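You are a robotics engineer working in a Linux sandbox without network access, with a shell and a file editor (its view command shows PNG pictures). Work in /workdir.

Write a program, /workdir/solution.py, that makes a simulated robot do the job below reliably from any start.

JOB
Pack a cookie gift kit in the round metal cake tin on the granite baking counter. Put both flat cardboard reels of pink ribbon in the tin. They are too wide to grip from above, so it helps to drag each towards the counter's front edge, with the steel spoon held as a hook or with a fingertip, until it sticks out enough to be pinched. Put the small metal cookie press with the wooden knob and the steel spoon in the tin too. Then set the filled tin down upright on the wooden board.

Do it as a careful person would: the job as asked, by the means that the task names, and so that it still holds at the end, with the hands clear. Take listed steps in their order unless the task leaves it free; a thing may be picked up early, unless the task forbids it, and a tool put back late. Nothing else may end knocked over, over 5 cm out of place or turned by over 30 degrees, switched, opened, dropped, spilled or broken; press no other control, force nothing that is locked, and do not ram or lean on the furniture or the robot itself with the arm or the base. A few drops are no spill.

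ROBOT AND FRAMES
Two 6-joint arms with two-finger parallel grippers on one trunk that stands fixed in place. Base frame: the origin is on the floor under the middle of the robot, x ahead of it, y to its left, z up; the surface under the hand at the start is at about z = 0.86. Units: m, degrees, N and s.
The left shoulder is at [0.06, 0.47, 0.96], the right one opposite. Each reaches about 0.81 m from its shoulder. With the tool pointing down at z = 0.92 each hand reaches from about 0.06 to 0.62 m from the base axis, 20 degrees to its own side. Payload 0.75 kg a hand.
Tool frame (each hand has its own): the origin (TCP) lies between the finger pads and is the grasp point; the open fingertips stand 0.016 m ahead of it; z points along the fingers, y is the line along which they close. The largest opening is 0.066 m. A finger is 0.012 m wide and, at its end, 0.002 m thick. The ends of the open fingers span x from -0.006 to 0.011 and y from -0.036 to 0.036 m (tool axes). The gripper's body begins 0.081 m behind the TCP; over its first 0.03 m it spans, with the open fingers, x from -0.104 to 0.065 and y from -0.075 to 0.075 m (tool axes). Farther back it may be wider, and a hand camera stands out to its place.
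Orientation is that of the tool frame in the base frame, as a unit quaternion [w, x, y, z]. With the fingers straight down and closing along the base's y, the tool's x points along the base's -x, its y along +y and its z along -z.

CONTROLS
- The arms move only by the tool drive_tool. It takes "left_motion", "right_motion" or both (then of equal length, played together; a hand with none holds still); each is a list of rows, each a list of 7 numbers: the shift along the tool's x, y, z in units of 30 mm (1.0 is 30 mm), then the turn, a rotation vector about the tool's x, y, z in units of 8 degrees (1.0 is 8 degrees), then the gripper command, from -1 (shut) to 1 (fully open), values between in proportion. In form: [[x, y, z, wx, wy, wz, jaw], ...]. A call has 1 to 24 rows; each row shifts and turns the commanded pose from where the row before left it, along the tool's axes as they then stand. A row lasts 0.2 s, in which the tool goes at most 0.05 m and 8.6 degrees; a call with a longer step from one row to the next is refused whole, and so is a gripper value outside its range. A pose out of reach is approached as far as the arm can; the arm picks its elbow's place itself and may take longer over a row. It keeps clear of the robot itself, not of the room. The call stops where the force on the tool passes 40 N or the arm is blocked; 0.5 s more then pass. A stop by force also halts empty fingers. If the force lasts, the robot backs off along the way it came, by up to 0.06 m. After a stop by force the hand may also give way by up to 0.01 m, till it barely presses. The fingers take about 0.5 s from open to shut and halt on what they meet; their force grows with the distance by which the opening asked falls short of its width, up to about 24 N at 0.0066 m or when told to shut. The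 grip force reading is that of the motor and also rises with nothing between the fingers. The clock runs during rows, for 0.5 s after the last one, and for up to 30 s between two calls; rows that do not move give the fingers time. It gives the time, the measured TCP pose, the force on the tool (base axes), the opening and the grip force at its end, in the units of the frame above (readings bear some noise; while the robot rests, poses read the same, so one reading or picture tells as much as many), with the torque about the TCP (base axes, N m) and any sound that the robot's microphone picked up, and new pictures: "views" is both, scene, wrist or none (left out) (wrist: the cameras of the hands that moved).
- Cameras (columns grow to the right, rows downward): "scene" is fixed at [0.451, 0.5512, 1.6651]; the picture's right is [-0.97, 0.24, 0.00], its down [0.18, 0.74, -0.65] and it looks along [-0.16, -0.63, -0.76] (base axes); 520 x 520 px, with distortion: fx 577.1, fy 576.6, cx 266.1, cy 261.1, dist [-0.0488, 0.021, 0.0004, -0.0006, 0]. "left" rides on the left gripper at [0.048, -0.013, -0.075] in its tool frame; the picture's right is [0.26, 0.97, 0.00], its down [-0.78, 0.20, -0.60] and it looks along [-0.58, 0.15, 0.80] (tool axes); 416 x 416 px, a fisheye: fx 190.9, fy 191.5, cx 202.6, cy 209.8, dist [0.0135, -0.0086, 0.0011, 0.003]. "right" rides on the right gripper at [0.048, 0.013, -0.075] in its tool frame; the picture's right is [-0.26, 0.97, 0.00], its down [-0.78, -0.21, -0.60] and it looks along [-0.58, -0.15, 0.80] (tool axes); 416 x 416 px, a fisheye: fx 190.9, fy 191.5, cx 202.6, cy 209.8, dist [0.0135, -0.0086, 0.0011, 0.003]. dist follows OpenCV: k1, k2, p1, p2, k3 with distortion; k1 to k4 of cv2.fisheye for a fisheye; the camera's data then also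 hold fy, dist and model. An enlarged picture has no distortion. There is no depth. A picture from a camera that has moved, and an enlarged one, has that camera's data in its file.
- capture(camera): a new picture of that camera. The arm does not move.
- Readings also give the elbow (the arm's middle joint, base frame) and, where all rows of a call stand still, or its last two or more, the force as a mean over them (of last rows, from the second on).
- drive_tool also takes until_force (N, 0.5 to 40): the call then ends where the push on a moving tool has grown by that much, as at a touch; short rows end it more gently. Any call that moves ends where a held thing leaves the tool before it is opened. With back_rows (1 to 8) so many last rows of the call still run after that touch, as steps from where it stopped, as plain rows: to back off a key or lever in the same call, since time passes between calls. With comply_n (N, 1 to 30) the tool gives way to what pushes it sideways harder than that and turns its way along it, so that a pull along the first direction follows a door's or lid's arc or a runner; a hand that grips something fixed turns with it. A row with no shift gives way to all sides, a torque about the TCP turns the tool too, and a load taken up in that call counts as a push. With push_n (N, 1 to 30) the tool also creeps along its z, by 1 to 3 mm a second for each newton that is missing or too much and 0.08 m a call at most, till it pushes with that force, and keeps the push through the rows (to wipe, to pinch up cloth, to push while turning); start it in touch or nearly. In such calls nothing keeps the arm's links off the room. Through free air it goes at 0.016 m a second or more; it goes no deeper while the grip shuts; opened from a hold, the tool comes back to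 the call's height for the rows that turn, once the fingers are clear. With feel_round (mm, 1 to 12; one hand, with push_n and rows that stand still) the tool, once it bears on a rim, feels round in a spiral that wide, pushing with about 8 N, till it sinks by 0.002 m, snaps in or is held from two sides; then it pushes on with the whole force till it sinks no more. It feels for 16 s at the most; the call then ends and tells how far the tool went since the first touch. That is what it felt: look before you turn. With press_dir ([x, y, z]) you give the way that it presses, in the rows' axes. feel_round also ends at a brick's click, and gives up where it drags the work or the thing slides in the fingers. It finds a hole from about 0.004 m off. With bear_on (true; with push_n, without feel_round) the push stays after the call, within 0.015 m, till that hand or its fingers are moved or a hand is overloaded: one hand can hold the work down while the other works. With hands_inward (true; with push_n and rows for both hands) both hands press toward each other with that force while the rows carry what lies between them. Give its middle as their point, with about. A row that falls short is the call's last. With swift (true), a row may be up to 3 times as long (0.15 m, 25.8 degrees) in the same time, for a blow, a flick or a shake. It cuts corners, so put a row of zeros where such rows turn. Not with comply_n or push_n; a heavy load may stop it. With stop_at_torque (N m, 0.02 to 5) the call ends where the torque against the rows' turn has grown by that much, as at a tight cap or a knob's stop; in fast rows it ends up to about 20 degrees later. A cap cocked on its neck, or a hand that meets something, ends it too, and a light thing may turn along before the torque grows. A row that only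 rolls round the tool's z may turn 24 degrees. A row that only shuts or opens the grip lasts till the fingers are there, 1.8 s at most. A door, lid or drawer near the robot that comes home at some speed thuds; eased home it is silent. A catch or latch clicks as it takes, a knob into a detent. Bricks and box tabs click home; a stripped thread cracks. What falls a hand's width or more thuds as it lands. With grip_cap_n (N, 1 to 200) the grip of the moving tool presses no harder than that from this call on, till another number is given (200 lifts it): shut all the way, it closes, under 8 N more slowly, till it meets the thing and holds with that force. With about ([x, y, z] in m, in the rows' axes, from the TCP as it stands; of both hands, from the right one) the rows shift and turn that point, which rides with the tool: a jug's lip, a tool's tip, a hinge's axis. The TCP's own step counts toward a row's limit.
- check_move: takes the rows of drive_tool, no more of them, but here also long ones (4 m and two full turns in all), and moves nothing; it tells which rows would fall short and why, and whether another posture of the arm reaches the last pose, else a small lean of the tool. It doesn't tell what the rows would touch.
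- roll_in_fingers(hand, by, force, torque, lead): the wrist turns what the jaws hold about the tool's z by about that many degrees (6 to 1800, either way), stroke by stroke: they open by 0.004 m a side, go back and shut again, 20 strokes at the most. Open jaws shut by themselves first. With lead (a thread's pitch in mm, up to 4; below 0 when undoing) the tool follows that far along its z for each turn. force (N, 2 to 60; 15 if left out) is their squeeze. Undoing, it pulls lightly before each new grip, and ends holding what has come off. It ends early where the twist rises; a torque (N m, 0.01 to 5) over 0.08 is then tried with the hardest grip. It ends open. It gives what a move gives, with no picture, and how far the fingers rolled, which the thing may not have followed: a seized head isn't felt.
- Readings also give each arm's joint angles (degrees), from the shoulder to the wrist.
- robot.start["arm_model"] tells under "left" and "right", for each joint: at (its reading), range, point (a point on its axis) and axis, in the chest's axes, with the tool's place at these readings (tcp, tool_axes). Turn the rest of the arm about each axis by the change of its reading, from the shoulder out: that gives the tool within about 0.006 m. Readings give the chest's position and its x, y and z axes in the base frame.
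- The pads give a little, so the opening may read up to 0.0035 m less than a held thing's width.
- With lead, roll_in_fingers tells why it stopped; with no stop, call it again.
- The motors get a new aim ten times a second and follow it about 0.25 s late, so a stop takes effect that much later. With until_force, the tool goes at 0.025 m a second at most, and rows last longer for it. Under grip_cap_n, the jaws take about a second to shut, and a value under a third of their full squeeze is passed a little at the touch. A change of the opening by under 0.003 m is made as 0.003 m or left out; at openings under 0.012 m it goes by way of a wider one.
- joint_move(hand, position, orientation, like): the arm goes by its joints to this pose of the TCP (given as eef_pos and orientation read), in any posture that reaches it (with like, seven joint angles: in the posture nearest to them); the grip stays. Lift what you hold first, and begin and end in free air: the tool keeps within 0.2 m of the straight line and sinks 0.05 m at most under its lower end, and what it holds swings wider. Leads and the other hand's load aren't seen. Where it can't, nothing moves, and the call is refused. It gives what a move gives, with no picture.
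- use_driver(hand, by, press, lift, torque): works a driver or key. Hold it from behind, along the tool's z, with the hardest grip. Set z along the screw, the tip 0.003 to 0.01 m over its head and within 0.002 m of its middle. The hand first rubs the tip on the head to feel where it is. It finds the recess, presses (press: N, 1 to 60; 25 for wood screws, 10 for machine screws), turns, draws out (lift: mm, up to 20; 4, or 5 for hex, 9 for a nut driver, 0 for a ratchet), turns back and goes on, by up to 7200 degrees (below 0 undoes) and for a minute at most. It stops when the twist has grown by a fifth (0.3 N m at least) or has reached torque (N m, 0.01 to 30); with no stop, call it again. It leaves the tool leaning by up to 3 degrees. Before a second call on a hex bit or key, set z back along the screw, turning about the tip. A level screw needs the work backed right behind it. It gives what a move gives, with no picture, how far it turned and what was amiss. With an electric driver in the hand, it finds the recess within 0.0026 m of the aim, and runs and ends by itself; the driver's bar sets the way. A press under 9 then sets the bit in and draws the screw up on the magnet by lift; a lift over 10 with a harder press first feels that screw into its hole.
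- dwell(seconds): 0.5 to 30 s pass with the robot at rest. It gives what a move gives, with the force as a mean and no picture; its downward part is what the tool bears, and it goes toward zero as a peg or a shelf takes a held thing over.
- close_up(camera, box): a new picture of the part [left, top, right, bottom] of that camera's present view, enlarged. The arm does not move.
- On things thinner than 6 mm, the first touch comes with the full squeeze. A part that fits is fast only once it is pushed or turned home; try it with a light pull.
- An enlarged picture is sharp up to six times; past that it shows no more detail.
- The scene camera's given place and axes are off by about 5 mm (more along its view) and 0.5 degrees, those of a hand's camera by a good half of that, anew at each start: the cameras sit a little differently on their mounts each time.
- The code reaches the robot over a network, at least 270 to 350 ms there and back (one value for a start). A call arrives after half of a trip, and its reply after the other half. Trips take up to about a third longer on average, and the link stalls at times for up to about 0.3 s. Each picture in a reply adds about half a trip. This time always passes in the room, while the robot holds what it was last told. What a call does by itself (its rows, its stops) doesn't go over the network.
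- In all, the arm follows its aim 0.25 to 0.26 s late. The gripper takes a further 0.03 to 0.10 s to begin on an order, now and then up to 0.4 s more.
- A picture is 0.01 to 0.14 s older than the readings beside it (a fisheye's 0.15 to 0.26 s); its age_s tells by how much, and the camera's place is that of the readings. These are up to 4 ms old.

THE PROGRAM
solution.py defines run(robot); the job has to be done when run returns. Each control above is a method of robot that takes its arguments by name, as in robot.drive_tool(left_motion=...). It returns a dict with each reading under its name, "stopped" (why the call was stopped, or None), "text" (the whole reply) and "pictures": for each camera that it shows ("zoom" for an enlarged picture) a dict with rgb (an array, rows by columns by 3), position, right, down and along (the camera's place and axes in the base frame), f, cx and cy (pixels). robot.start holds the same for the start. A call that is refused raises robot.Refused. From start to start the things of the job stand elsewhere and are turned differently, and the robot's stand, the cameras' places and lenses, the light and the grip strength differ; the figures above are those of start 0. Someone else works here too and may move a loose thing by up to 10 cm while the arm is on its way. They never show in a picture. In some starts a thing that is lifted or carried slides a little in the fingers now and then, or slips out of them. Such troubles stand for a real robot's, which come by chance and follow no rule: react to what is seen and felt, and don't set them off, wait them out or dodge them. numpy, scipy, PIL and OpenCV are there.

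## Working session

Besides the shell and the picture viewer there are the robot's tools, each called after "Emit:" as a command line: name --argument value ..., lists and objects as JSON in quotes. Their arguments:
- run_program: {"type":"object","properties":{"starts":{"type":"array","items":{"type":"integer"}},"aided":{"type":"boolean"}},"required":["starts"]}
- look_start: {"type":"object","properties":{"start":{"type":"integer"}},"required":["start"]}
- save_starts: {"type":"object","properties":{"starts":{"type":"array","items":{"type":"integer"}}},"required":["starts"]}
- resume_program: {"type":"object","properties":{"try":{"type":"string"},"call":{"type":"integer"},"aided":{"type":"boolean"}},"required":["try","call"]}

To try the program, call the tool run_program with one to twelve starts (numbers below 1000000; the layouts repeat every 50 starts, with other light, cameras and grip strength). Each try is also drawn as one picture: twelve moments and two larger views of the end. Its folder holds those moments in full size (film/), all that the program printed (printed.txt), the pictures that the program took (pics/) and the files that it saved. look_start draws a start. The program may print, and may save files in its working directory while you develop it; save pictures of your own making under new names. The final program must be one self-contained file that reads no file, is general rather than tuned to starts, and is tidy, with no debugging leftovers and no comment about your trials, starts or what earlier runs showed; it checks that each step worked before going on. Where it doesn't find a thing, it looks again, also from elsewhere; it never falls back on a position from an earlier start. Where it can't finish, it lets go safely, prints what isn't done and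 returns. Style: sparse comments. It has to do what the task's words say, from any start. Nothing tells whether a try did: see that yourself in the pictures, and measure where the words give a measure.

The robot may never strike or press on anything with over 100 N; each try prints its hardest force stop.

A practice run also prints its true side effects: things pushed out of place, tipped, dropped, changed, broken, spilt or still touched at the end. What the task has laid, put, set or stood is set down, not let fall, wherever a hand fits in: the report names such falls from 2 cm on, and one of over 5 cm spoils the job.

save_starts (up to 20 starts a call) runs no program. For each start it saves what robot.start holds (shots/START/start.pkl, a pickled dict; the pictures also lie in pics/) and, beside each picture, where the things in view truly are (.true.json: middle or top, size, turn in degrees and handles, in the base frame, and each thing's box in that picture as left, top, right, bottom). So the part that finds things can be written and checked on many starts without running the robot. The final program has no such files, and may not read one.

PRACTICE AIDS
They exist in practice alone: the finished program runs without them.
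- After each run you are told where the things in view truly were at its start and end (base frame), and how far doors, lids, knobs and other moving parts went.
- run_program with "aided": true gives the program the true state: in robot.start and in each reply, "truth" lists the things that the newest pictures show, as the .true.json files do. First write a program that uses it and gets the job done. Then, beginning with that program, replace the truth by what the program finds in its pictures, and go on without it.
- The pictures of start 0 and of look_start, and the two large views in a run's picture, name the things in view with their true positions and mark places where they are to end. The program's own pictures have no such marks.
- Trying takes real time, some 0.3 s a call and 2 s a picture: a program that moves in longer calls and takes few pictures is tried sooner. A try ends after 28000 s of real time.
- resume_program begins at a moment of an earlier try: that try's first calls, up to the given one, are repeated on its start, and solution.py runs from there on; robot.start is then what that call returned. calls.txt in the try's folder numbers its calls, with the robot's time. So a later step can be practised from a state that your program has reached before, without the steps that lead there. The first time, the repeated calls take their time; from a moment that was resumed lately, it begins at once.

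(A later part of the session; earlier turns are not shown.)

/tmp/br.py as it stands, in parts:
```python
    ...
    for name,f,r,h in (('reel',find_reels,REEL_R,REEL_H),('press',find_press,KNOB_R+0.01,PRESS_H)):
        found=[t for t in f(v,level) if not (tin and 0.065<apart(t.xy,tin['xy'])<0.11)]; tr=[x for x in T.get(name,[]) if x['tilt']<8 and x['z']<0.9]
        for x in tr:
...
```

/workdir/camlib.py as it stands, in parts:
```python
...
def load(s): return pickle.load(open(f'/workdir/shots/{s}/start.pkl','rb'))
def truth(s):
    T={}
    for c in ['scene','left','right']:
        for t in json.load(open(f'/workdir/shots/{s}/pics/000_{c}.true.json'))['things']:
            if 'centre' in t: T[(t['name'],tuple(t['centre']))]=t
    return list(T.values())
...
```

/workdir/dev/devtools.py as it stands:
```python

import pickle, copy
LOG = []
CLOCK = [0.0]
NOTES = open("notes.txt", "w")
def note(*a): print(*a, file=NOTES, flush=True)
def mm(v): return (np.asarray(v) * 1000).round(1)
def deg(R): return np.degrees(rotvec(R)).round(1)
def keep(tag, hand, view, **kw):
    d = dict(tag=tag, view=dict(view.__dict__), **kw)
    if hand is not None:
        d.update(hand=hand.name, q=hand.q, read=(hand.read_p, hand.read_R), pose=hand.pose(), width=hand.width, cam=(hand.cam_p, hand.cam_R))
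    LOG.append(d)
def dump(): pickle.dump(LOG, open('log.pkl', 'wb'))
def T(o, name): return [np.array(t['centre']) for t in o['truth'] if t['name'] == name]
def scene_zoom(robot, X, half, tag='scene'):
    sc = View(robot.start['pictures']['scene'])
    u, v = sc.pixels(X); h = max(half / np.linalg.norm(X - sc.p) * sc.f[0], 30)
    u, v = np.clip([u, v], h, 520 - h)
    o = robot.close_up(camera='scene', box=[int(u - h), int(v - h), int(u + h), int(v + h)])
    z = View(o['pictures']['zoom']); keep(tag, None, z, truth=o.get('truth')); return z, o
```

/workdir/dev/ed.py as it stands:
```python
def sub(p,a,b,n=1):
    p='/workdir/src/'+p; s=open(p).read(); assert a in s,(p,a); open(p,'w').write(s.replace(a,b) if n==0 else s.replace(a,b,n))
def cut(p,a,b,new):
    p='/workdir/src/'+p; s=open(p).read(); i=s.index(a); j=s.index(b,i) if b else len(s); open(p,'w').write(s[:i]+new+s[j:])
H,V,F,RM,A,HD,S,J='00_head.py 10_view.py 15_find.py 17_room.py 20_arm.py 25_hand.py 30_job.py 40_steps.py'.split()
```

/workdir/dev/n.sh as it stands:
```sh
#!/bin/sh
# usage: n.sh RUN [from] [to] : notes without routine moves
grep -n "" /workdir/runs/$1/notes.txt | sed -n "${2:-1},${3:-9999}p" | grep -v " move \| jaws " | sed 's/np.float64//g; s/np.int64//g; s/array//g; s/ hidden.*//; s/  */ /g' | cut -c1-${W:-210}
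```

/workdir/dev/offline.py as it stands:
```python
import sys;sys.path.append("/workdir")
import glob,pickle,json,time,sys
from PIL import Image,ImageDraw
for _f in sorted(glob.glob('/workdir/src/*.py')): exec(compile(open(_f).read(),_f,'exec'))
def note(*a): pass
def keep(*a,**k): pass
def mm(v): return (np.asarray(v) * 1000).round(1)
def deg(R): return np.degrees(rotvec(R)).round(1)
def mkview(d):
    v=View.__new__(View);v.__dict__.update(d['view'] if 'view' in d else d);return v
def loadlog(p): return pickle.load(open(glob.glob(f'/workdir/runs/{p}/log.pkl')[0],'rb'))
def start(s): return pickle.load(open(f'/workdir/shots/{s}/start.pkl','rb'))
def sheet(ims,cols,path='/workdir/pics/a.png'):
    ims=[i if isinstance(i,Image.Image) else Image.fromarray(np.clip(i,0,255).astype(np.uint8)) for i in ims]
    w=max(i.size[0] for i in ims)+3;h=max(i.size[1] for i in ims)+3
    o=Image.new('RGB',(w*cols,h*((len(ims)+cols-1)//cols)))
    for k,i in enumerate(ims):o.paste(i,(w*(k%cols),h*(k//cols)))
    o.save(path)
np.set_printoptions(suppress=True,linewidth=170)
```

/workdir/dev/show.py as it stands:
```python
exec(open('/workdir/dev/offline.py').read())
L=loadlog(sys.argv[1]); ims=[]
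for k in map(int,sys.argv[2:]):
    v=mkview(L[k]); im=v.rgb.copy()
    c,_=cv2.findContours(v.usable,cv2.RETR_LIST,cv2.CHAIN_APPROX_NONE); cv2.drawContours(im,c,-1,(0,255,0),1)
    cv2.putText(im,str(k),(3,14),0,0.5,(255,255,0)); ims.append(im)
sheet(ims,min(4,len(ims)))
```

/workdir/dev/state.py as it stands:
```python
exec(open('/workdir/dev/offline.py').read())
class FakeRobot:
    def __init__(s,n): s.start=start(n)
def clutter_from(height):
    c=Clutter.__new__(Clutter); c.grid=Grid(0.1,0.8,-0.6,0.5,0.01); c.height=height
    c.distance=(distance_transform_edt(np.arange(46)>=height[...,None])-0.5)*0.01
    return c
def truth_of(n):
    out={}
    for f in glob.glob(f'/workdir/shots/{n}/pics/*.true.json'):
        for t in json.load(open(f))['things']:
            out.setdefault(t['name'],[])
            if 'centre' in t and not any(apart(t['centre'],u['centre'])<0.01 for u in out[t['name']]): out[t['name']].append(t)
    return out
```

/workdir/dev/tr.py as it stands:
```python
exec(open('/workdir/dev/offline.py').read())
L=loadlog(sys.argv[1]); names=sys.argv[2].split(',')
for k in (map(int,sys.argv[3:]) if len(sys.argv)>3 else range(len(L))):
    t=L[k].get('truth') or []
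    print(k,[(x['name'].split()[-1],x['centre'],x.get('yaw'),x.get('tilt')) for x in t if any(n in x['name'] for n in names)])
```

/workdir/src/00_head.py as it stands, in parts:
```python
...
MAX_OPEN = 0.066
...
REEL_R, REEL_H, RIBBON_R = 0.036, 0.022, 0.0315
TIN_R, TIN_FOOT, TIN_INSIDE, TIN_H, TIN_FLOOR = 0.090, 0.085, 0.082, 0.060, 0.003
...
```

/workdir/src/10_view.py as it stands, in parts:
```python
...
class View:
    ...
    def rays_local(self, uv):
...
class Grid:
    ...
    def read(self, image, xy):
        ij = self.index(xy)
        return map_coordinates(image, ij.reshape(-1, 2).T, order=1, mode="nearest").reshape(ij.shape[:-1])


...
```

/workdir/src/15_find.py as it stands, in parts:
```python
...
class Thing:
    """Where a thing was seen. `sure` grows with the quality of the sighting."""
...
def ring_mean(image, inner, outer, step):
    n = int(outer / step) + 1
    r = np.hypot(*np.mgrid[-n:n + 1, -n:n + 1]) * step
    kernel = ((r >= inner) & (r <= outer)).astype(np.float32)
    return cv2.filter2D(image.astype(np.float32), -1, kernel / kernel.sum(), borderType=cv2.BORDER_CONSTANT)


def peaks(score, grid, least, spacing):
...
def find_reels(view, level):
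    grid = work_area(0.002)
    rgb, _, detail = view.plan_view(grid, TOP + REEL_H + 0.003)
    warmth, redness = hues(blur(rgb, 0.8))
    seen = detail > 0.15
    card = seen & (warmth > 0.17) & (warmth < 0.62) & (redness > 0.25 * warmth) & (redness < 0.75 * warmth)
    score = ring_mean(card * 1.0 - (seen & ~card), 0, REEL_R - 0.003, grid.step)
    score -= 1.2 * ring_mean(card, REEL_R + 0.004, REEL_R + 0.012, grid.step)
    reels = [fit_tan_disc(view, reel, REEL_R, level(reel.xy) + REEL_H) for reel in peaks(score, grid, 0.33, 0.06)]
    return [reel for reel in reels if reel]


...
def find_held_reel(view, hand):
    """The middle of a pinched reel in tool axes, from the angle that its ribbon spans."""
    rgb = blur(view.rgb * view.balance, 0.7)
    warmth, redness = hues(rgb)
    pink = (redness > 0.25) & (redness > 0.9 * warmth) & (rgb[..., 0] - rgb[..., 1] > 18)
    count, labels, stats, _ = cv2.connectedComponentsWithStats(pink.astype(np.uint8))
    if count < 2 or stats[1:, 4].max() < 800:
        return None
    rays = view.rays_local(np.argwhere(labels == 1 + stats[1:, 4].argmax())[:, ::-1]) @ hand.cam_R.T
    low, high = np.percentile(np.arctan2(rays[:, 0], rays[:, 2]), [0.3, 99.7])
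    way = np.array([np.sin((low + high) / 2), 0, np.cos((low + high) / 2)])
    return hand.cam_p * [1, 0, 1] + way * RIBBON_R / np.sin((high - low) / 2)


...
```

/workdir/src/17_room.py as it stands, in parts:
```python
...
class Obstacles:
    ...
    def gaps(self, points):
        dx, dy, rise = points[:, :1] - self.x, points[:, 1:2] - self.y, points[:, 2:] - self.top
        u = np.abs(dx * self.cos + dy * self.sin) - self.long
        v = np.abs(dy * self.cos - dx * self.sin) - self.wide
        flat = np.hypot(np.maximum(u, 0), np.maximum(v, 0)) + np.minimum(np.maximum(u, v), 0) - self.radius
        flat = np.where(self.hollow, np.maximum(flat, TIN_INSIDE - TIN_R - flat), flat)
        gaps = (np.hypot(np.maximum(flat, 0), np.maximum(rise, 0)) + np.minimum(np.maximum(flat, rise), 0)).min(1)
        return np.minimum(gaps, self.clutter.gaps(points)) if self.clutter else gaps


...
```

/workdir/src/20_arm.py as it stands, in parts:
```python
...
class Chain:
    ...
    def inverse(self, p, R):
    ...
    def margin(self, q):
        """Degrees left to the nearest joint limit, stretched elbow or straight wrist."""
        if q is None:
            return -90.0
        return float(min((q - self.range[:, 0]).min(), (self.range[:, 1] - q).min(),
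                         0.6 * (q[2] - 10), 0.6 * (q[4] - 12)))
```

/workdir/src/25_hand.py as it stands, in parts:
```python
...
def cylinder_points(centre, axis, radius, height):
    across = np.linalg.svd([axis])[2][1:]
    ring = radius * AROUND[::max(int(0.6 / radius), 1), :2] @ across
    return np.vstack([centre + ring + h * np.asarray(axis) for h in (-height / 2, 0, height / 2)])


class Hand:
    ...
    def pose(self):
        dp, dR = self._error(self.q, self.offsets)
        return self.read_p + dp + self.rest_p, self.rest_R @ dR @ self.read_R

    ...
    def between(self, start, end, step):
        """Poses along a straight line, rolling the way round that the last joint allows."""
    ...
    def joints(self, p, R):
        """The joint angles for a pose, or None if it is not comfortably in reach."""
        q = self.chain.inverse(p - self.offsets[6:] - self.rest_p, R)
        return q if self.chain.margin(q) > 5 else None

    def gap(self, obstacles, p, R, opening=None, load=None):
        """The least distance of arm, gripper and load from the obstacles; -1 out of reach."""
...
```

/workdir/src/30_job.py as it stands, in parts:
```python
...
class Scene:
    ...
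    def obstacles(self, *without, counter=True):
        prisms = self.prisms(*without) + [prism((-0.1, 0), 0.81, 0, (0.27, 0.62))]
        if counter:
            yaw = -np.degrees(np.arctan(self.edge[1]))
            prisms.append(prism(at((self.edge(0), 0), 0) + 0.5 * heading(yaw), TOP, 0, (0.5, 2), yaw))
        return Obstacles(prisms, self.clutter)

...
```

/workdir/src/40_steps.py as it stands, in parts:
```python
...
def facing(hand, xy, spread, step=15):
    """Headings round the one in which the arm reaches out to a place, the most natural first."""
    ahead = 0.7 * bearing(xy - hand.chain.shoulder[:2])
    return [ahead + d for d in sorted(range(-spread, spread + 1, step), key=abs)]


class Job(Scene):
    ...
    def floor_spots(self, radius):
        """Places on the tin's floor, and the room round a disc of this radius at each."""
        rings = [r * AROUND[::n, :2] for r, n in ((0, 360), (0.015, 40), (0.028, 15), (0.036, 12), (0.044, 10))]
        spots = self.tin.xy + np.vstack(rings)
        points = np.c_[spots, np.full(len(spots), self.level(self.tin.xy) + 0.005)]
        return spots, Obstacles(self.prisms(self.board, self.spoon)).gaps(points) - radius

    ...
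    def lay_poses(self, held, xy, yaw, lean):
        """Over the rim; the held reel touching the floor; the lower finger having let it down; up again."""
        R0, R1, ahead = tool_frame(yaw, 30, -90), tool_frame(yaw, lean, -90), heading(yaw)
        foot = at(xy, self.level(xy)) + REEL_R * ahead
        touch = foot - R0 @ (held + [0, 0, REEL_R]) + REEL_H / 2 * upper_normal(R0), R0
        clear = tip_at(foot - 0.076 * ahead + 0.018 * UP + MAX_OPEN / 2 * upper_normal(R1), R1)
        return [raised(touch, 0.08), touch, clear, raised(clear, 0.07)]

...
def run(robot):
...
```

```bash
cd /workdir && python3 - <<'EOF'
exec(open('/workdir/dev/ed.py').read())
cut(F,'    score = ring_mean(card * 1.0','    reels = [fit_tan_disc','''    bright = card * np.clip((rgb[..., 1] - rgb[..., 2]) / 40, 0, 1)
    score = ring_mean((card + bright) / 2 - (seen & ~card), 0, REEL_R - 0.003, grid.step)
    score -= 1.2 * ring_mean(bright, REEL_R + 0.004, REEL_R + 0.012, grid.step)
''')
sub(F,'peaks(score, grid, 0.33, 0.06)','peaks(score, grid, 0.25, 0.055)')
EOF
sed -i "s/x\['tilt'\]<8/x['tilt']%172<9/" /tmp/br.py; python3 /tmp/br.py '*' 2>&1 | sed 's/np.float64//g' | head -2; W=150 dev/n.sh 010_start1 100 184 | grep -v seen; python3 dev/tr.py 010_start1 reel 20 21 22 23 24 25 | cut -c1-200
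```

```text
reel 188 sure [0.1074 0.18   0.23   0.3    0.59  ] missed [('0090', 31, 0.75, True), ('0102', 41, 0.47, True), ('0102', 42, 0.46, True)]
 false [('0103', 30, (0.15), [0.51, 0.09], 0.256), ('0103', 41, (0.15), [0.51, 0.09], 0.256), ('0100', 29, (0.14), [0.42, 0.1], 0.286), ('0100', 28, (0.13), [0.41, 0.1], 0.289), ('0102', 41, (0.13), [0.42, 0.12], 0.275), ('0102', 42, (0.13), [0.42, 0.11], 0.273), ('0101', 51, (0.12), [0.52, 0.17], 0.252), ('0101', 65, (0.12), [0.52, 0.17], 0.251), ('0101', 30, (0.1), [0.38, 0.15], 0.249), ('00619', 3, (0.09), [0.3, -0.08], 0.209)]
106:right look 18 96 pos [ 0.4542 -0.0462 0.9632] surprise [-0.2 -0.1 -0.2] [ 0.1 -0.1 -0. ]
109:===== both reels in the tin
110:slide 0.049902408963585415 [[ 0.2808 -0.0282]
111: [ 0.2309 -0.0282]] -0.02590240896358542
113:right look 19 173 pos [ 0.2973 -0.0283 0.9547] surprise [0.6 0.8 0.1] [-0.1 -0.1 -0. ]
123:right look 20 139 pos [ 0.2486 -0.0271 0.9564] surprise [ 0.1 -0.2 0. ] [0.2 0.1 0. ]
125:===== both reels in the tin
126:slide 0.0027636666666666088 [[ 0.2337 -0.0277]
127: [ 0.2309 -0.0277]] 0.021236333333333385
129:right look 21 153 pos [ 0.1646 -0.0258 0.944 ] surprise [-1.4 -0.1 0. ] [-0. 0.1 -0.3]
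137:right look 22 159 pos [ 0.2096 -0.024 0.9281] surprise [ 1. -0.2 -0.5] [ 0. -0.2 -0. ]
138:held [ 4.2 0. 40.4]
139:lay ((63), 75.25956385601106, 10) -8.983107606733154e-06
141:right look 23 53 pos [ 0.514 -0.0728 1.0204] surprise [ 0.6 -1.4 0.1] [-0.5 -0.1 0.4]
143:right RESYNC [ 0.10698328 -2.4849194 4.49103681 -0.44527908 -1.94133094 -0.06743178]
144:right look 24 137 pos [ 0.4445 -0.0768 1.0148] surprise [0.1 1. 1.3] [ 0. -0.3 -0.2]
149:right look 25 55 pos [ 0.5112 -0.0738 1.0107] surprise [-0.5 -0.9 -1.4] [-0.1 0.5 0.1]
150:held [-0.1 0. 74.4]
161:right look 26 114 pos [ 0.4801 -0.0875 1.0171] surprise [ 0. -0.2 0.7] [ 0.2 -0.1 -0.1]
168:right look 27 76 pos [ 0.5114 -0.0529 0.9681] surprise [-0.8 2.6 -0.2] [-0. 0.1 -0.2]
179:right look 28 75 pos [ 0.5171 -0.0601 0.9616] surprise [-0.2 0.2 0.4] [-0. 0.1 0.1]
184:===== the press in the tin
20 [('reel', [0.237, -0.031, 0.871], 61.0, 0), ('reel', [0.454, -0.048, 0.874], -59.0, 0)]
21 [('reel', [0.237, -0.031, 0.871], 61.0, 0), ('reel', [0.454, -0.048, 0.874], -59.0, 0)]
22 [('reel', [0.244, -0.032, 0.91], 64.0, 32), ('reel', [0.454, -0.048, 0.874], -59.0, 0)]
23 [('reel', [0.524, -0.06, 0.987], 153.0, 67), ('reel', [0.454, -0.048, 0.874], -59.0, 0)]
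24 [('reel', [0.453, -0.079, 0.978], -145.0, 98), ('reel', [0.454, -0.048, 0.874], -59.0, 0)]
25 [('reel', [0.521, -0.062, 0.977], 154.0, 68), ('reel', [0.454, -0.048, 0.874], -59.0, 0)]
```

```bash
cd /workdir && sed -n 129,162p runs/010_start1/notes.txt | grep -v seen | cut -c1-135; python3 dev/show.py 010_start1 22 23 24 25
```

```text
right look 21 153 pos [ 0.1646 -0.0258  0.944 ] surprise [-1.4 -0.1  0. ] [-0.   0.1 -0.3] hidden [-7.6  5.4 -0.7] [0.7 1.1 0.3]
right jaws 0.064 w 0.0659 0.2 pos [ 0.1645 -0.026   0.9436] F [ 0.6 -0.8  4.3]
right move [ 0.1817 -0.0247  0.8934] err [ 0.1 -0.6  2. ] [-0.1 -0.1 -0.2] F [-2.1  3.3  4.1] w 0.0659 0.1
right move [ 0.1817 -0.0247  0.8934] err [ 0.8 -0.2 -0.4] [-0.1 -0.1  0.2] F [-1.6 -2.2  4.2] w 0.0659 0.1
right move [ 0.2091 -0.0247  0.8812] err [-0.3  0.7  0.7] [0.1 0.3 0. ] F [-1.5  3.8  5.2] w 0.0659 0.1
right jaws 0 w 0.0269 32.6 pos [ 0.206  -0.0235  0.8787] F [-5.9  5.2  3.1]
right move [ 0.2091 -0.0247  0.9312] err [-0.7  0.4 -3.3] [-0.3  0.2  0.2] F [ 1.2 -0.7 -9.9] w 0.0222 33.1
right look 22 159 pos [ 0.2096 -0.024   0.9281] surprise [ 1.  -0.2 -0.5] [ 0.  -0.2 -0. ] hidden [-6.8  4.9 -1.3] [0.7 1.  0.2]
held [ 4.2  0.  40.4]
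lay (np.int64(63), 75.25956385601106, 10) -8.983107606733154e-06
right move [ 0.511  -0.0763  1.0147] err [1.  3.7 5.3] [ 1.3 -0.2  0.3] F [-21.8 -14.7  -8.5] w 0.0222 33.0
right look 23 53 pos [ 0.514  -0.0728  1.0204] surprise [ 0.6 -1.4  0.1] [-0.5 -0.1  0.4] hidden [-1.7  2.   2.7] [ 0.3 -0.4 -1.2]
right move [ 0.4425 -0.0804  1.0132] err [2.1 2.6 0.6] [ 0.4 -0.2  0. ] F [-4.4 -4.6 -0.3] w 0.0222 33.0
right RESYNC [ 0.10698328 -2.4849194   4.49103681 -0.44527908 -1.94133094 -0.06743178]
right look 24 137 pos [ 0.4445 -0.0768  1.0148] surprise [0.1 1.  1.3] [ 0.  -0.3 -0.2] hidden [-2.1  4.7  2.5] [ 0.5 -1.  -0.9]
right move [ 0.512  -0.0727  1.02  ] err [-0.4 -0.5 -8.2] [-1.1  0.6  0.4] F [26.1 17.7  6.6] w 0.0222 32.6
right look 25 55 pos [ 0.5112 -0.0738  1.0107] surprise [-0.5 -0.9 -1.4] [-0.1  0.5  0.1] hidden [-2.1  2.1  2.5] [ 0.2 -0.2 -1.2]
held [-0.1  0.  74.4]
right move [ 0.5108 -0.0947  1.0341] err [0.2 1.  1.8] [ 0.7 -0.5  0. ] F [22.9 16.1  3.9] w 0.0222 32.8
right move [ 0.5108 -0.0947  1.0341] err [-0.4 -2.   5.2] [ 0.1 -0.1 -0.3] F [-22.7 -15.  -10. ] w 0.0222 32.6
right move [ 0.5108 -0.0947  1.0341] err [ 1.9 -0.1  0.2] [ 0.  -0.1  0. ] F [-9.3 -4.9 -0.1] w 0.0222 33.1
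right move [ 0.5108 -0.0947  0.9761] err [ 0.3 -2.  -4. ] [-0.4  0.1 -0.3] F [6.4 3.7 5.6] w 0.0222 32.6
right move [ 0.5108 -0.0947  0.9761] err [ 0.5  0.5 -0.5] [ 0.2 -0.  -0. ] F [-18.2 -11.1  -5.7] w 0.0222 32.5
right move [ 0.5108 -0.0947  0.9641] err [0.6 1.8 5.9] [ 0.2 -0.4  0.4] F [3.6 1.8 7. ] w 0.0222 32.5
right jaws 0.066 w 0.0659 0.0 pos [ 0.5111 -0.0925  0.97  ] F [8.5 5.6 2.6]
right move [ 0.5076 -0.0945  0.9025] err [0.6 2.4 4.3] [ 0.1 -0.6  0.2] F [-23.9 -19.4  -3.9] w 0.0659 0.0
right move [ 0.5076 -0.0945  0.9725] err [0.3 1.7 4.2] [ 0.4 -0.9  0.2] F [-25.  -20.   -7.7] w 0.0659 0.1
right move [ 0.4814 -0.0877  1.017 ] err [-0.5  0.7 -2.2] [-0.5  0.   0. ] F [22.3 18.6  5.2] w 0.0659 0.1
right look 26 114 pos [ 0.4801 -0.0875  1.0171] surprise [ 0.  -0.2  0.7] [ 0.2 -0.1 -0.1] hidden [-2.5  3.1  2.4] [ 0.5 -0.6 -0.9]
```

View /workdir/pics/a.png

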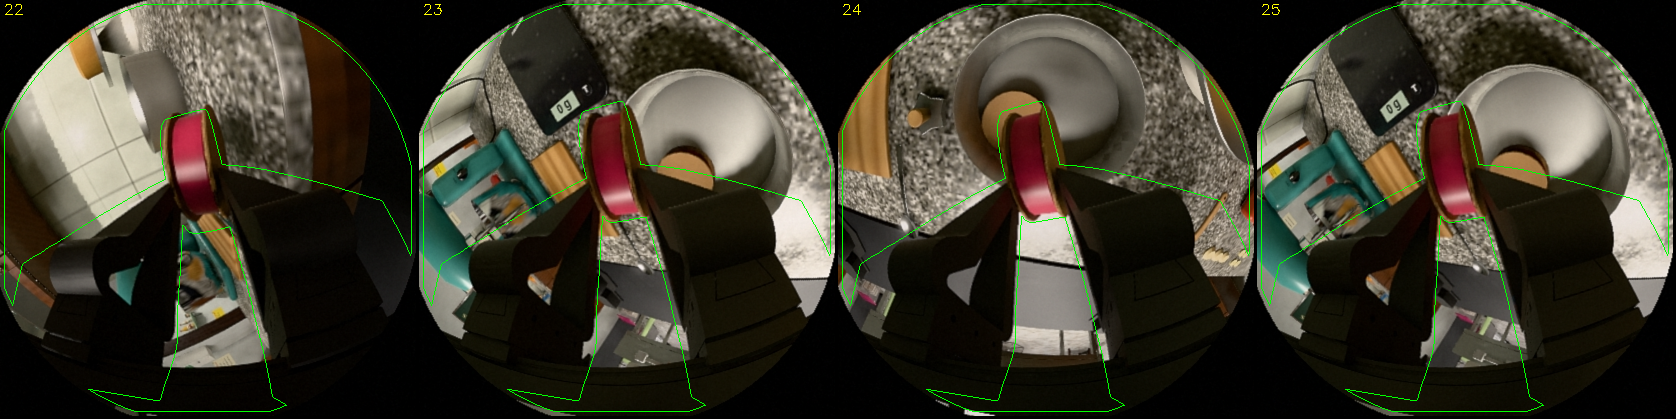

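```bash
cd /workdir && python3 - <<'EOF'
exec(open('/workdir/dev/ed.py').read())
cut(F,'    count, labels, stats, _ = cv2.connectedComponentsWithStats(pink','    low, high =','''    pink = cv2.morphologyEx(pink.astype(np.uint8), cv2.MORPH_OPEN, np.ones((1, 7)))
    labels = cv2.connectedComponents(cv2.dilate(pink, np.ones((25, 3))))[1] * pink
    sizes = np.bincount(labels.ravel(), minlength=2)[1:]
    if sizes.max() < 800:
        return None
    rays = view.rays_local(np.argwhere(labels == 1 + sizes.argmax())[:, ::-1]) @ hand.cam_R.T
''')
sub(RM,'''np.maximum(flat, TIN_INSIDE - TIN_R - flat)''','''np.maximum(flat, -0.003 + 0.085 * np.clip(rise, -TIN_H, 0) - flat)''')
EOF
cat > /tmp/p4.py <<'EOF'
exec(open('/workdir/dev/state.py').read())
for f in sorted(glob.glob('/workdir/runs/0[01][90]*/log.pkl')):
    out=[]
    for k,d in enumerate(pickle.load(open(f,'rb'))):
        if d['tag']=='look' and 0.019<d['width']<0.024:
            class Hd: cam_p,cam_R=d['cam']
            m=find_held_reel(mkview(d),Hd); out.append((k,None if m is None else mm(m)[[0,2]].tolist()))
    print(f[14:24],out[:10])
L=loadlog('010_start1')
J=Job(FakeRobot(1))
J.clutter=clutter_from([d for d in L if d['tag']=='clutter'][0]['height'])
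J.edge=np.poly1d([0.002,0.219])
J.tin=Thing((0.48,-0.077)); J.reels=[Thing((0.4505,-0.046))]
J.board=Thing((0.446,0.2125)); J.press=Thing((0.4437,0.0676))
hand=J.right; ob=J.obstacles(counter=False); held=np.array([0.004,0,0.04]); hand.load=cylinder_points(held,[0,1,0],REEL_R,REEL_H)
spots,rooms=J.floor_spots(REEL_R)
res=[]
for i,yaw,lean in itertools.product(np.argsort(-rooms)[:20],facing(hand,J.tin.xy,75),(30,20,10)):
    P=J.lay_poses(held,spots[i],yaw,lean)
    g=[rooms[i]]+[hand.gap(ob,*P[n],MAX_OPEN,hand.load if n<2 else None) for n in range(4)]
    res.append((min(g),mm(spots[i]-J.tin.xy),round(yaw),lean,mm(g)))
for r in sorted(res,key=lambda r:-r[0])[:8]: print(r[1:])
print(mm(np.sort(rooms)[::-1][:20]))
EOF
python3 /tmp/p4.py
```

```text
009_start0 [(10, [4.0, 33.5]), (11, [4.1, 31.8]), (12, [4.1, 30.8]), (13, [4.2, 31.6]), (20, [4.4, 39.1]), (21, [4.8, 36.4]), (22, [3.3, 44.9]), (23, [6.0, 44.8])]
010_start0 [(10, [3.2, 35.5]), (11, [3.8, 34.6]), (12, [3.7, 34.4]), (13, [3.5, 39.0]), (20, [4.2, 39.1]), (21, [4.1, 37.1]), (22, [3.5, 44.0]), (23, [3.8, 43.1])]
010_start1 [(10, [4.1, 37.0]), (11, [5.1, 33.7]), (12, [4.9, 34.7]), (13, [5.3, 33.4]), (22, [4.2, 40.9]), (23, [4.5, 36.6]), (24, [3.8, 38.6]), (25, [4.5, 37.0])]
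010_start2 [(10, [5.6, 35.6]), (11, [6.7, 33.0]), (12, [6.4, 33.0]), (13, [6.5, 33.2]), (22, [4.1, 41.3]), (34, [2.9, 37.9]), (35, [2.9, 37.3]), (36, [2.7, 36.1]), (37, [2.8, 37.6])]
010_start3 [(10, [2.7, 37.3]), (11, [3.8, 35.9]), (12, [3.8, 35.8]), (13, [3.6, 36.0]), (14, [3.8, 36.0]), (23, [3.3, 36.6])]
(array([35.2, -7.5]), 75, 10, array([ 3.3, 35.6,  1.8,  1.6, 42.5]))
(array([ 11.1, -34.2]), 15, 10, array([ 4.9, 35.6,  1.8,  1.6, 42.5]))
(array([ 24.1, -26.8]), 45, 10, array([ 6.8, 36.6,  3.8,  1.5, 40.7]))
(array([ 18. , -31.2]), 30, 10, array([ 6.2, 36.1,  2.8,  1.5, 41.6]))
(array([ 32.9, -14.6]), 60, 10, array([ 5.3, 35.1,  0.9,  2.5, 43.5]))
(array([  3.8, -35.8]), 0, 10, array([ 2.6, 35.1,  0.9,  2.5, 43.5]))
(array([ 29.1, -21.2]), 60, 20, array([ 6.5, 37.2,  4.9,  0.5, 39.7]))
(array([ 18. , -31.2]), 45, 10, array([ 6.2, 39.2,  8.4,  0.2, 37.7]))
[6.8 6.5 6.2 5.3 4.9 3.3 2.6 2.6 2.6 2.6 2.6 2.6 2.6 2.6 2.6 2.6 2.6 2.6 2.6 1.8]
```

```bash
cd /workdir && cat >> dev/state.py <<'EOF'
import re
def job_at(run,k):
    """A Job as it stood at log entry k, with things placed by the truth."""
    n=int(run.split('start')[1]); L=loadlog(run); J=Job(FakeRobot(n if n<40 else 0))
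    J.clutter=clutter_from([d for d in L if d['tag']=='clutter'][0]['height'])
    line=[l for l in open(f'/workdir/runs/{run}/notes.txt') if l.startswith('survey')][0]
    J.edge=np.poly1d([float(x) for x in re.search(r'\[(.*?)\]',line).group(1).split()])
    return J,L
def put(hand,d):
    hand.q=d['q']; hand.read_p,hand.read_R=d['read']; hand.width=d['width']
    hand.rest_p=d['pose'][0]-hand.read_p; hand.rest_R=d['pose'][1]@hand.read_R.T
EOF
cat > /tmp/p5.py <<'EOF'
exec(open('/workdir/dev/state.py').read())
J,L=job_at('010_start2',22); hand=J.right; put(hand,L[22])
print([l[:330] for l in open('/workdir/runs/010_start2/notes.txt') if l.startswith('survey')][0])
print([l for l in open('/workdir/runs/010_start2/notes.txt').readlines()[85:104] if 'seen' in l])
J.tin=Thing((0.532,-0.128)); J.reels=[Thing((0.565,-0.155))]; J.board=Thing((0.5,0.16)); J.press=Thing((0.46,0.025))
held=np.array([0.004,0,0.04]); hand.load=cylinder_points(held,[0,1,0],REEL_R,REEL_H)
spots,rooms=J.floor_spots(REEL_R)
P=J.lay_poses(held,spots[96],-49.7,30)
print(mm(spots[96]-J.tin.xy),hand.q,[hand.joints(*p).round() for p in P],hand.chain.range.T)
for p,R in hand.between(hand.pose(),P[0],0.04): 
    q=hand.chain.inverse(p,R); print(p.round(3),None if q is None else q.round(),round(hand.chain.margin(q)),mm(hand.gap(J.obstacles(),p,R,load=hand.load)))
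EOF
python3 /tmp/p5.py
```

```text
survey [-0.002  0.269] [('tin', array([ 0.5321, -0.1239]), 0.11, 0), ('board', array([0.496, 0.166]), 1.56, 0), ('press', array([0.4552, 0.0253]), np.float64(0.2), 0), ('spoon', array([0.3122, 0.144 ]), 1.99, 111), ('reel', array([ 0.3091, -0.2538]), np.float64(0.29), 0), ('reel', array([ 0.3452, -0.077 ]), np.float64(0.26), 0)]
['  seen tin [ 0.5297 -0.1261] 0 0.2 gone 0.3\n', '  seen reel [ 0.5119 -0.0878] 0 0.45 gone 0.7\n', '  seen tin [ 0.5302 -0.1261] 0 0.22 gone 0.4\n', '  seen reel [ 0.512  -0.0879] 0 0.46 gone 0.1\n', '  seen tin [ 0.5299 -0.1263] 0 0.22 gone 0.4\n', '  seen reel [ 0.5101 -0.0881] 0 0.46 gone 1.3\n']Traceback (most recent call last):
  File "/tmp/p5.py", line 9, in <module>
    print(mm(spots[96]-J.tin.xy),hand.q,[hand.joints(*p).round() for p in P],hand.chain.range.T)
                                         ^^^^^^^^^^^^^^^^^^^^^
AttributeError: 'NoneType' object has no attribute 'round'
```

```bash
cd /workdir && sed -i 's/J.tin=Thing((0.532,-0.128)); J.reels=\[Thing((0.565,-0.155))\]/J.tin=Thing((0.53,-0.126)); J.reels=[Thing((0.510,-0.088))]/; s/\[hand.joints(\*p).round() for p in P\]/[hand.chain.inverse(*p).round() for p in P]/; /^print(\[l/d' /tmp/p5.py && python3 /tmp/p5.py
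```

```text
Traceback (most recent call last):
  File "/tmp/p5.py", line 7, in <module>
    print(mm(spots[96]-J.tin.xy),hand.q,[hand.chain.inverse(*p).round() for p in P],hand.chain.range.T)
                                         ^^^^^^^^^^^^^^^^^^^^^^^^^^^^
AttributeError: 'NoneType' object has no attribute 'round'
```

```bash
cd /workdir && ls && cat build.sh && wc -l src/* dev/* && cat src/00_head.py src/10_view.py
```

```text
__pycache__
build.sh
camlib.py
dev
pics
reg0.py
runs
shots
solution.py
src
start0
summ.py
#!/bin/sh
cd /workdir; cat src/00_head.py dev/devtools.py $(ls src/*.py | tail -n +2) $1 > solution.py; python3 -m py_compile solution.py
    91 src/00_head.py
   204 src/10_view.py
   273 src/15_find.py
    53 src/17_room.py
    57 src/20_arm.py
   314 src/25_hand.py
   239 src/30_job.py
   569 src/40_steps.py
    39 dev/base.py
    39 dev/bench.py
    32 dev/cam_part.py
    21 dev/devtools.py
    30 dev/e1.py
    25 dev/e2.py
    24 dev/e3.py
    27 dev/e4.py
     8 dev/e5.py
    23 dev/e6.py
    13 dev/e7.py
     5 dev/ed.py
    61 dev/fitfinger.py
     3 dev/n.sh
    19 dev/offline.py
    10 dev/plotlib.py
     7 dev/show.py
    25 dev/state.py
     5 dev/tr.py
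  2216 total
"""Pack two ribbon reels, a cookie press and a spoon in a cake tin, and set the tin on the board."""
import collections
import functools
import itertools

import cv2
import numpy as np
from scipy.ndimage import distance_transform_edt, map_coordinates
from scipy.optimize import least_squares, minimize
from scipy.spatial.transform import Rotation

TOP = 0.86
UP = np.array([0.0, 0.0, 1.0])
DOWN = np.diag([-1.0, 1.0, -1.0])
MAX_OPEN = 0.066
TIP = 0.016
FINGERTIP = np.array([0.003, 0.0, TIP])

REEL_R, REEL_H, RIBBON_R = 0.036, 0.022, 0.0315
TIN_R, TIN_FOOT, TIN_INSIDE, TIN_H, TIN_FLOOR = 0.090, 0.085, 0.082, 0.060, 0.003
PRESS_R, PRESS_H, STAR_H, KNOB_R = 0.030, 0.040, 0.012, 0.011
SPOON_L, BOWL_L, BOWL_W = 0.19, 0.06, 0.04
BOARD_L, BOARD_W, BOARD_H = 0.23, 0.14, 0.012


class Trouble(Exception):
    """A step did not work out."""


class Moved(Trouble):
    """A thing is not where the step was planned for."""


def unit(v):
    v = np.asarray(v, float)
    return v / np.linalg.norm(v, axis=-1, keepdims=True)


def turn(axis, degrees):
    return cv2.Rodrigues(np.asarray(axis, float) * np.radians(degrees))[0]


def rotvec(R):
    return Rotation.from_matrix(R).as_rotvec()


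def heading(degrees):
    a = np.radians(degrees)
    return np.stack([np.cos(a), np.sin(a), np.zeros_like(a)], -1)


def bearing(v):
    return float(np.degrees(np.arctan2(v[1], v[0])))


def wrap(degrees):
    return (degrees + 180) % 360 - 180


def at(xy, z):
    return np.array([xy[0], xy[1], z], float)


def apart(a, b):
    return float(np.hypot(a[0] - b[0], a[1] - b[1]))


def angle_about(axis, a, b):
    a, b = a - axis * (a @ axis), b - axis * (b @ axis)
    return float(np.degrees(np.arctan2(axis @ np.cross(a, b), a @ b)))


def tool_frame(yaw, lean=0.0, roll=0.0):
    """Fingers down, then leaning toward the heading `yaw`, then rolled about themselves."""
    return turn(UP, yaw) @ turn([0, -1, 0], lean) @ DOWN @ turn(UP, roll)


def choose(options, room, enough, least):
    """The first option with enough room, else the roomiest one above `least`, else None."""
    best = None
    for option in options:
        r = room(option)
        if r >= enough:
            return option
        if r > least:
            best, least = option, r
    return best


def blur(image, sigma):
    return cv2.GaussianBlur(image, (0, 0), sigma)


# ---------------------------------------------------------------- pictures

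class View:
    """A picture with its camera's pose."""

    def __init__(self, pic):
        self.rgb = np.ascontiguousarray(pic["rgb"])
        self.p = np.array(pic["position"], float)
        self.R = Rotation.from_matrix(np.stack([pic["right"], pic["down"], pic["along"]], 1)).as_matrix()
        self.f = np.array([pic["f"], pic.get("fy", pic["f"])], float)
        self.c = np.array([pic["cx"], pic["cy"]], float)
        self.fisheye = pic.get("model") == "fisheye"
        self.k = np.array(pic.get("dist", np.zeros(5)), float)
        self.size = self.rgb.shape[0]
        self.balance = np.ones(3, np.float32)
        self.located = 0
        self.usable = np.zeros(self.rgb.shape[:2], np.uint8)
        if self.fisheye:
            cv2.circle(self.usable, tuple(int(v) for v in self.c), int(0.52 * self.size), 1, -1)
        else:
            self.usable[:] = 1
        self.usable[:2] = self.usable[-2:] = self.usable[:, :2] = self.usable[:, -2:] = 0

    def _stretch(self, r2):
        k = self.k
        if self.fisheye:
            return 1 + r2 * (k[0] + r2 * (k[1] + r2 * (k[2] + r2 * k[3])))
        return 1 + r2 * (k[0] + r2 * (k[1] + r2 * k[4]))

    def pixels_local(self, c):
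        r = np.hypot(c[..., 0], c[..., 1]) + 1e-12
        a = np.arctan2(r, c[..., 2])
        a = np.minimum(a, 1.5) if self.fisheye else np.tan(np.minimum(a, 1.35))
        return c[..., :2] * (a * self._stretch(a * a) / r)[..., None] * self.f + self.c

    def pixels(self, points):
        return self.pixels_local((np.asarray(points, float) - self.p) @ self.R)

    def rays_local(self, uv):
        d = (np.asarray(uv, float) - self.c) / self.f
        r = np.hypot(d[..., 0], d[..., 1]) + 1e-12
        a = r
        for _ in range(6):
            a = r / self._stretch(a * a)
        if not self.fisheye:
            a = np.arctan(a)
        return np.concatenate([d * (np.sin(a) / r)[..., None], np.cos(a)[..., None]], -1)

    def on_level(self, uv, z):
        rays = self.rays_local(uv) @ self.R.T
        return self.p + rays * ((z - self.p[2]) / np.minimum(rays[..., 2:], -1e-3))

    def colours(self, points):
        """The colours at a 2D array of points in space, their pixels, and which of them are in view."""
        uv = self.pixels(points).astype(np.float32)
        rgb = cv2.remap(self.rgb, uv[..., 0], uv[..., 1], cv2.INTER_CUBIC) * self.balance
        return rgb, uv, cv2.remap(self.usable, uv[..., 0], uv[..., 1], cv2.INTER_NEAREST) > 0

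    def plan_view(self, grid, z):
        """The picture as seen from straight above at height z: colours, pixels, and pixels per millimetre."""
        rgb, uv, seen = self.colours(grid.points(z))
        du, dv = np.gradient(uv, axis=0), np.gradient(uv, axis=1)
        area = np.abs(du[..., 0] * dv[..., 1] - du[..., 1] * dv[..., 0])
        finest = np.sqrt((du ** 2).sum(-1) + (dv ** 2).sum(-1) + 1e-12)
        return rgb, uv, area / finest * (1.41e-3 / grid.step) * seen

    def adapt(self):
        """Scale the colours so that the granite is a middle grey."""
        rgb, _, detail = self.plan_view(Grid(0.20, 0.70, -0.55, 0.35, 0.002), TOP)
        grain = grain_of(rgb, 0.7) * cv2.erode((detail > 0.2).astype(np.uint8), np.ones((9, 9)))
        if (grain > 0).sum() > 500:
            stone = rgb[grain > np.percentile(grain[grain > 0], 60)]
            tint = np.median((stone + 8) / (stone + 8).mean(1, keepdims=True), 0)
            self.balance = (self.balance * 120 / (tint * np.median(stone.mean(1)) + 1)).astype(np.float32)


class Grid:
    """A level lattice: rows run along x, columns along y."""

    def __init__(self, x0, x1, y0, y1, step=0.001):
        self.origin, self.step = np.array([x0, y0], float), step
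        self.shape = (int(round((x1 - x0) / step)), int(round((y1 - y0) / step)))

    @classmethod
    def around(cls, xy, half, step=0.001):
        return cls(xy[0] - half, xy[0] + half, xy[1] - half, xy[1] + half, step)

    def points(self, z):
        i, j = np.ogrid[:self.shape[0], :self.shape[1]]
        return np.stack(np.broadcast_arrays(self.origin[0] + i * self.step, self.origin[1] + j * self.step, z), -1)

    def place(self, ij):
        return self.origin + np.asarray(ij, float) * self.step

    def index(self, xy):
        return (np.asarray(xy, float)[..., :2] - self.origin) / self.step

    def read(self, image, xy):
        ij = self.index(xy)
        return map_coordinates(image, ij.reshape(-1, 2).T, order=1, mode="nearest").reshape(ij.shape[:-1])


def log_grey(rgb):
    return np.log(np.maximum(rgb.mean(-1), 0).astype(np.float32) + 12)


def grain_of(rgb, sigma):
    g = log_grey(rgb)
    return blur(np.minimum(np.abs(blur(g, sigma) - blur(g, 2.5 * sigma)), 0.12), 2 * sigma)


def roughness(view):
    """Contrast in all directions at once: 1 on granite, 0 on smooth things and along their edges."""
    gx, gy = np.gradient(blur(np.sqrt((view.rgb * view.balance).mean(-1) + 10), 0.6))
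    a, b, c = (blur(m, 1.7) for m in (gx * gx, gx * gy, gy * gy))
    least = np.sqrt(np.maximum((a + c) / 2 - np.hypot((a - c) / 2, b), 0))
    return np.clip(2 * least / np.percentile(least[view.usable > 0], 70) - 0.6, 0, 1).astype(np.float32)


def speckle(rgb):
    """The granite's pattern in a 1 mm plan view, levelled to unit contrast."""
    g = log_grey(rgb)
    d = np.clip(blur(g, 1.1) - blur(g, 4.5), -0.4, 0.4)
    return d / np.sqrt(blur(d * d, 7) + 0.025 ** 2)


class Counter:
    """A map of the granite's pattern. The arms' readings are some degrees off; this map tells where a camera is."""
    PATCH = 14

    def __init__(self):
        self.grid = Grid(0.14, 0.76, -0.56, 0.46)
        self.total = np.zeros(self.grid.shape, np.float32)
        self.weight = np.zeros(self.grid.shape, np.float32)
        self.pattern = self.total.copy()

    def add(self, view, trust=1.0):
        rgb, _, detail = view.plan_view(self.grid, TOP)
        pattern = speckle(rgb)
        weight = cv2.erode(np.clip(detail - 0.25, 0, 0.6).astype(np.float32), np.ones((7, 7))) * trust
        weight *= blur((np.abs(pattern) > 0.5).astype(np.float32), 4) ** 2
        self.total += pattern * weight
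        self.weight += weight
        self.pattern = self.total / (self.weight + 1e-3)

    def _matches(self, view, search):
        h, whole = self.PATCH, self.grid
        span = int(np.clip(2600 * (view.p[2] - TOP), 130, 330))
        centre = whole.index(view.p).astype(int)
        lo, hi = np.maximum(centre - span, 0), np.minimum(centre + span, whole.shape)
        if (hi - lo < 4 * h).any():
            return np.zeros((0, 3)), np.zeros((0, 2))
        a, b = whole.place(lo), whole.place(hi)
        rgb, uv, detail = view.plan_view(Grid(a[0], b[0], a[1], b[1]), TOP)
        pattern = speckle(rgb)
        good = cv2.erode((detail > 0.22).astype(np.uint8), np.ones((2 * h + 1, 2 * h + 1)), borderValue=0)
        good = (good > 0) & (cv2.blur((np.abs(pattern) > 0.5).astype(np.float32), (2 * h, 2 * h)) > 0.45)
        pitch = int(np.clip(np.sqrt(good.sum() / 220), 6, 30))
        padded = cv2.copyMakeBorder(self.pattern, *[search] * 4, cv2.BORDER_CONSTANT)
        places, pixels = [], []
        for i, j in np.argwhere(good[::pitch, ::pitch]) * pitch:
            mi, mj = i + lo[0], j + lo[1]
            fit = cv2.matchTemplate(padded[mi - h:mi + h + 2 * search + 1, mj - h:mj + h + 2 * search + 1],
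                                    pattern[i - h:i + h + 1, j - h:j + h + 1], cv2.TM_CCOEFF_NORMED)
            u, v = np.unravel_index(fit.argmax(), fit.shape)
            if fit[u, v] < 0.5 or not (0 < u < 2 * search and 0 < v < 2 * search):
                continue
            du = (fit[u + 1, v] - fit[u - 1, v]) / (4 * fit[u, v] - 2 * fit[u + 1, v] - 2 * fit[u - 1, v] + 1e-9)
            dv = (fit[u, v + 1] - fit[u, v - 1]) / (4 * fit[u, v] - 2 * fit[u, v + 1] - 2 * fit[u, v - 1] + 1e-9)
            places.append(at(whole.place([mi + u + du - search, mj + v + dv - search]), TOP))
            pixels.append(uv[i, j])
        return np.array(places).reshape(-1, 3), np.array(pixels).reshape(-1, 2)

    def locate(self, view, search):
        """Correct the view's pose by the map. Returns the number of patches that agree, 0 on failure."""
        p0, R0 = view.p, view.R
        v = np.zeros(6)
        for reach, scales in ((search, (8, 3, 1)), (8, (2, 0.8)), (3, (0.5,))):
            places, pixels = self._matches(view, reach)
            if len(places) < 8:
                break
            rays = view.rays_local(pixels) @ R0.T

            def misfit(v):
                d = rays @ cv2.Rodrigues(v[3:])[0].T
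                p = p0 + v[:3]
                hit = p + d * ((TOP - p[2]) / np.minimum(d[:, 2:], -1e-3))
                return np.r_[1000 * (hit - places)[:, :2].ravel(), v[:3] / 0.03, v[3:] / 0.1]

            for scale in scales:
                v = least_squares(misfit, v, loss="cauchy", f_scale=scale, x_scale=[1e-3] * 3 + [5e-3] * 3).x
            agree = np.hypot(*misfit(v)[:-6].reshape(-1, 2).T) < 1.2 * reach / 3
            slopes = np.array([(misfit(v + e) - misfit(v))[:-6][np.repeat(agree, 2)] for e in 1e-6 * np.eye(6)]) * 1e6
            known = slopes @ slopes.T
            # Where little granite shows, stay near the expected pose.
            v = np.linalg.solve(known + np.diag(np.repeat([0.0004 * search, 0.0012 * search], 3) ** -2), known @ v)
            view.p, view.R = p0 + v[:3], cv2.Rodrigues(v[3:])[0] @ R0
        else:
            if agree.sum() >= max(20, 0.4 * len(agree)) and np.linalg.eigvalsh(np.cov(places[agree, :2].T))[0] > 0.012 ** 2:
                return int(agree.sum())
        view.p, view.R = p0, R0
        return 0
```

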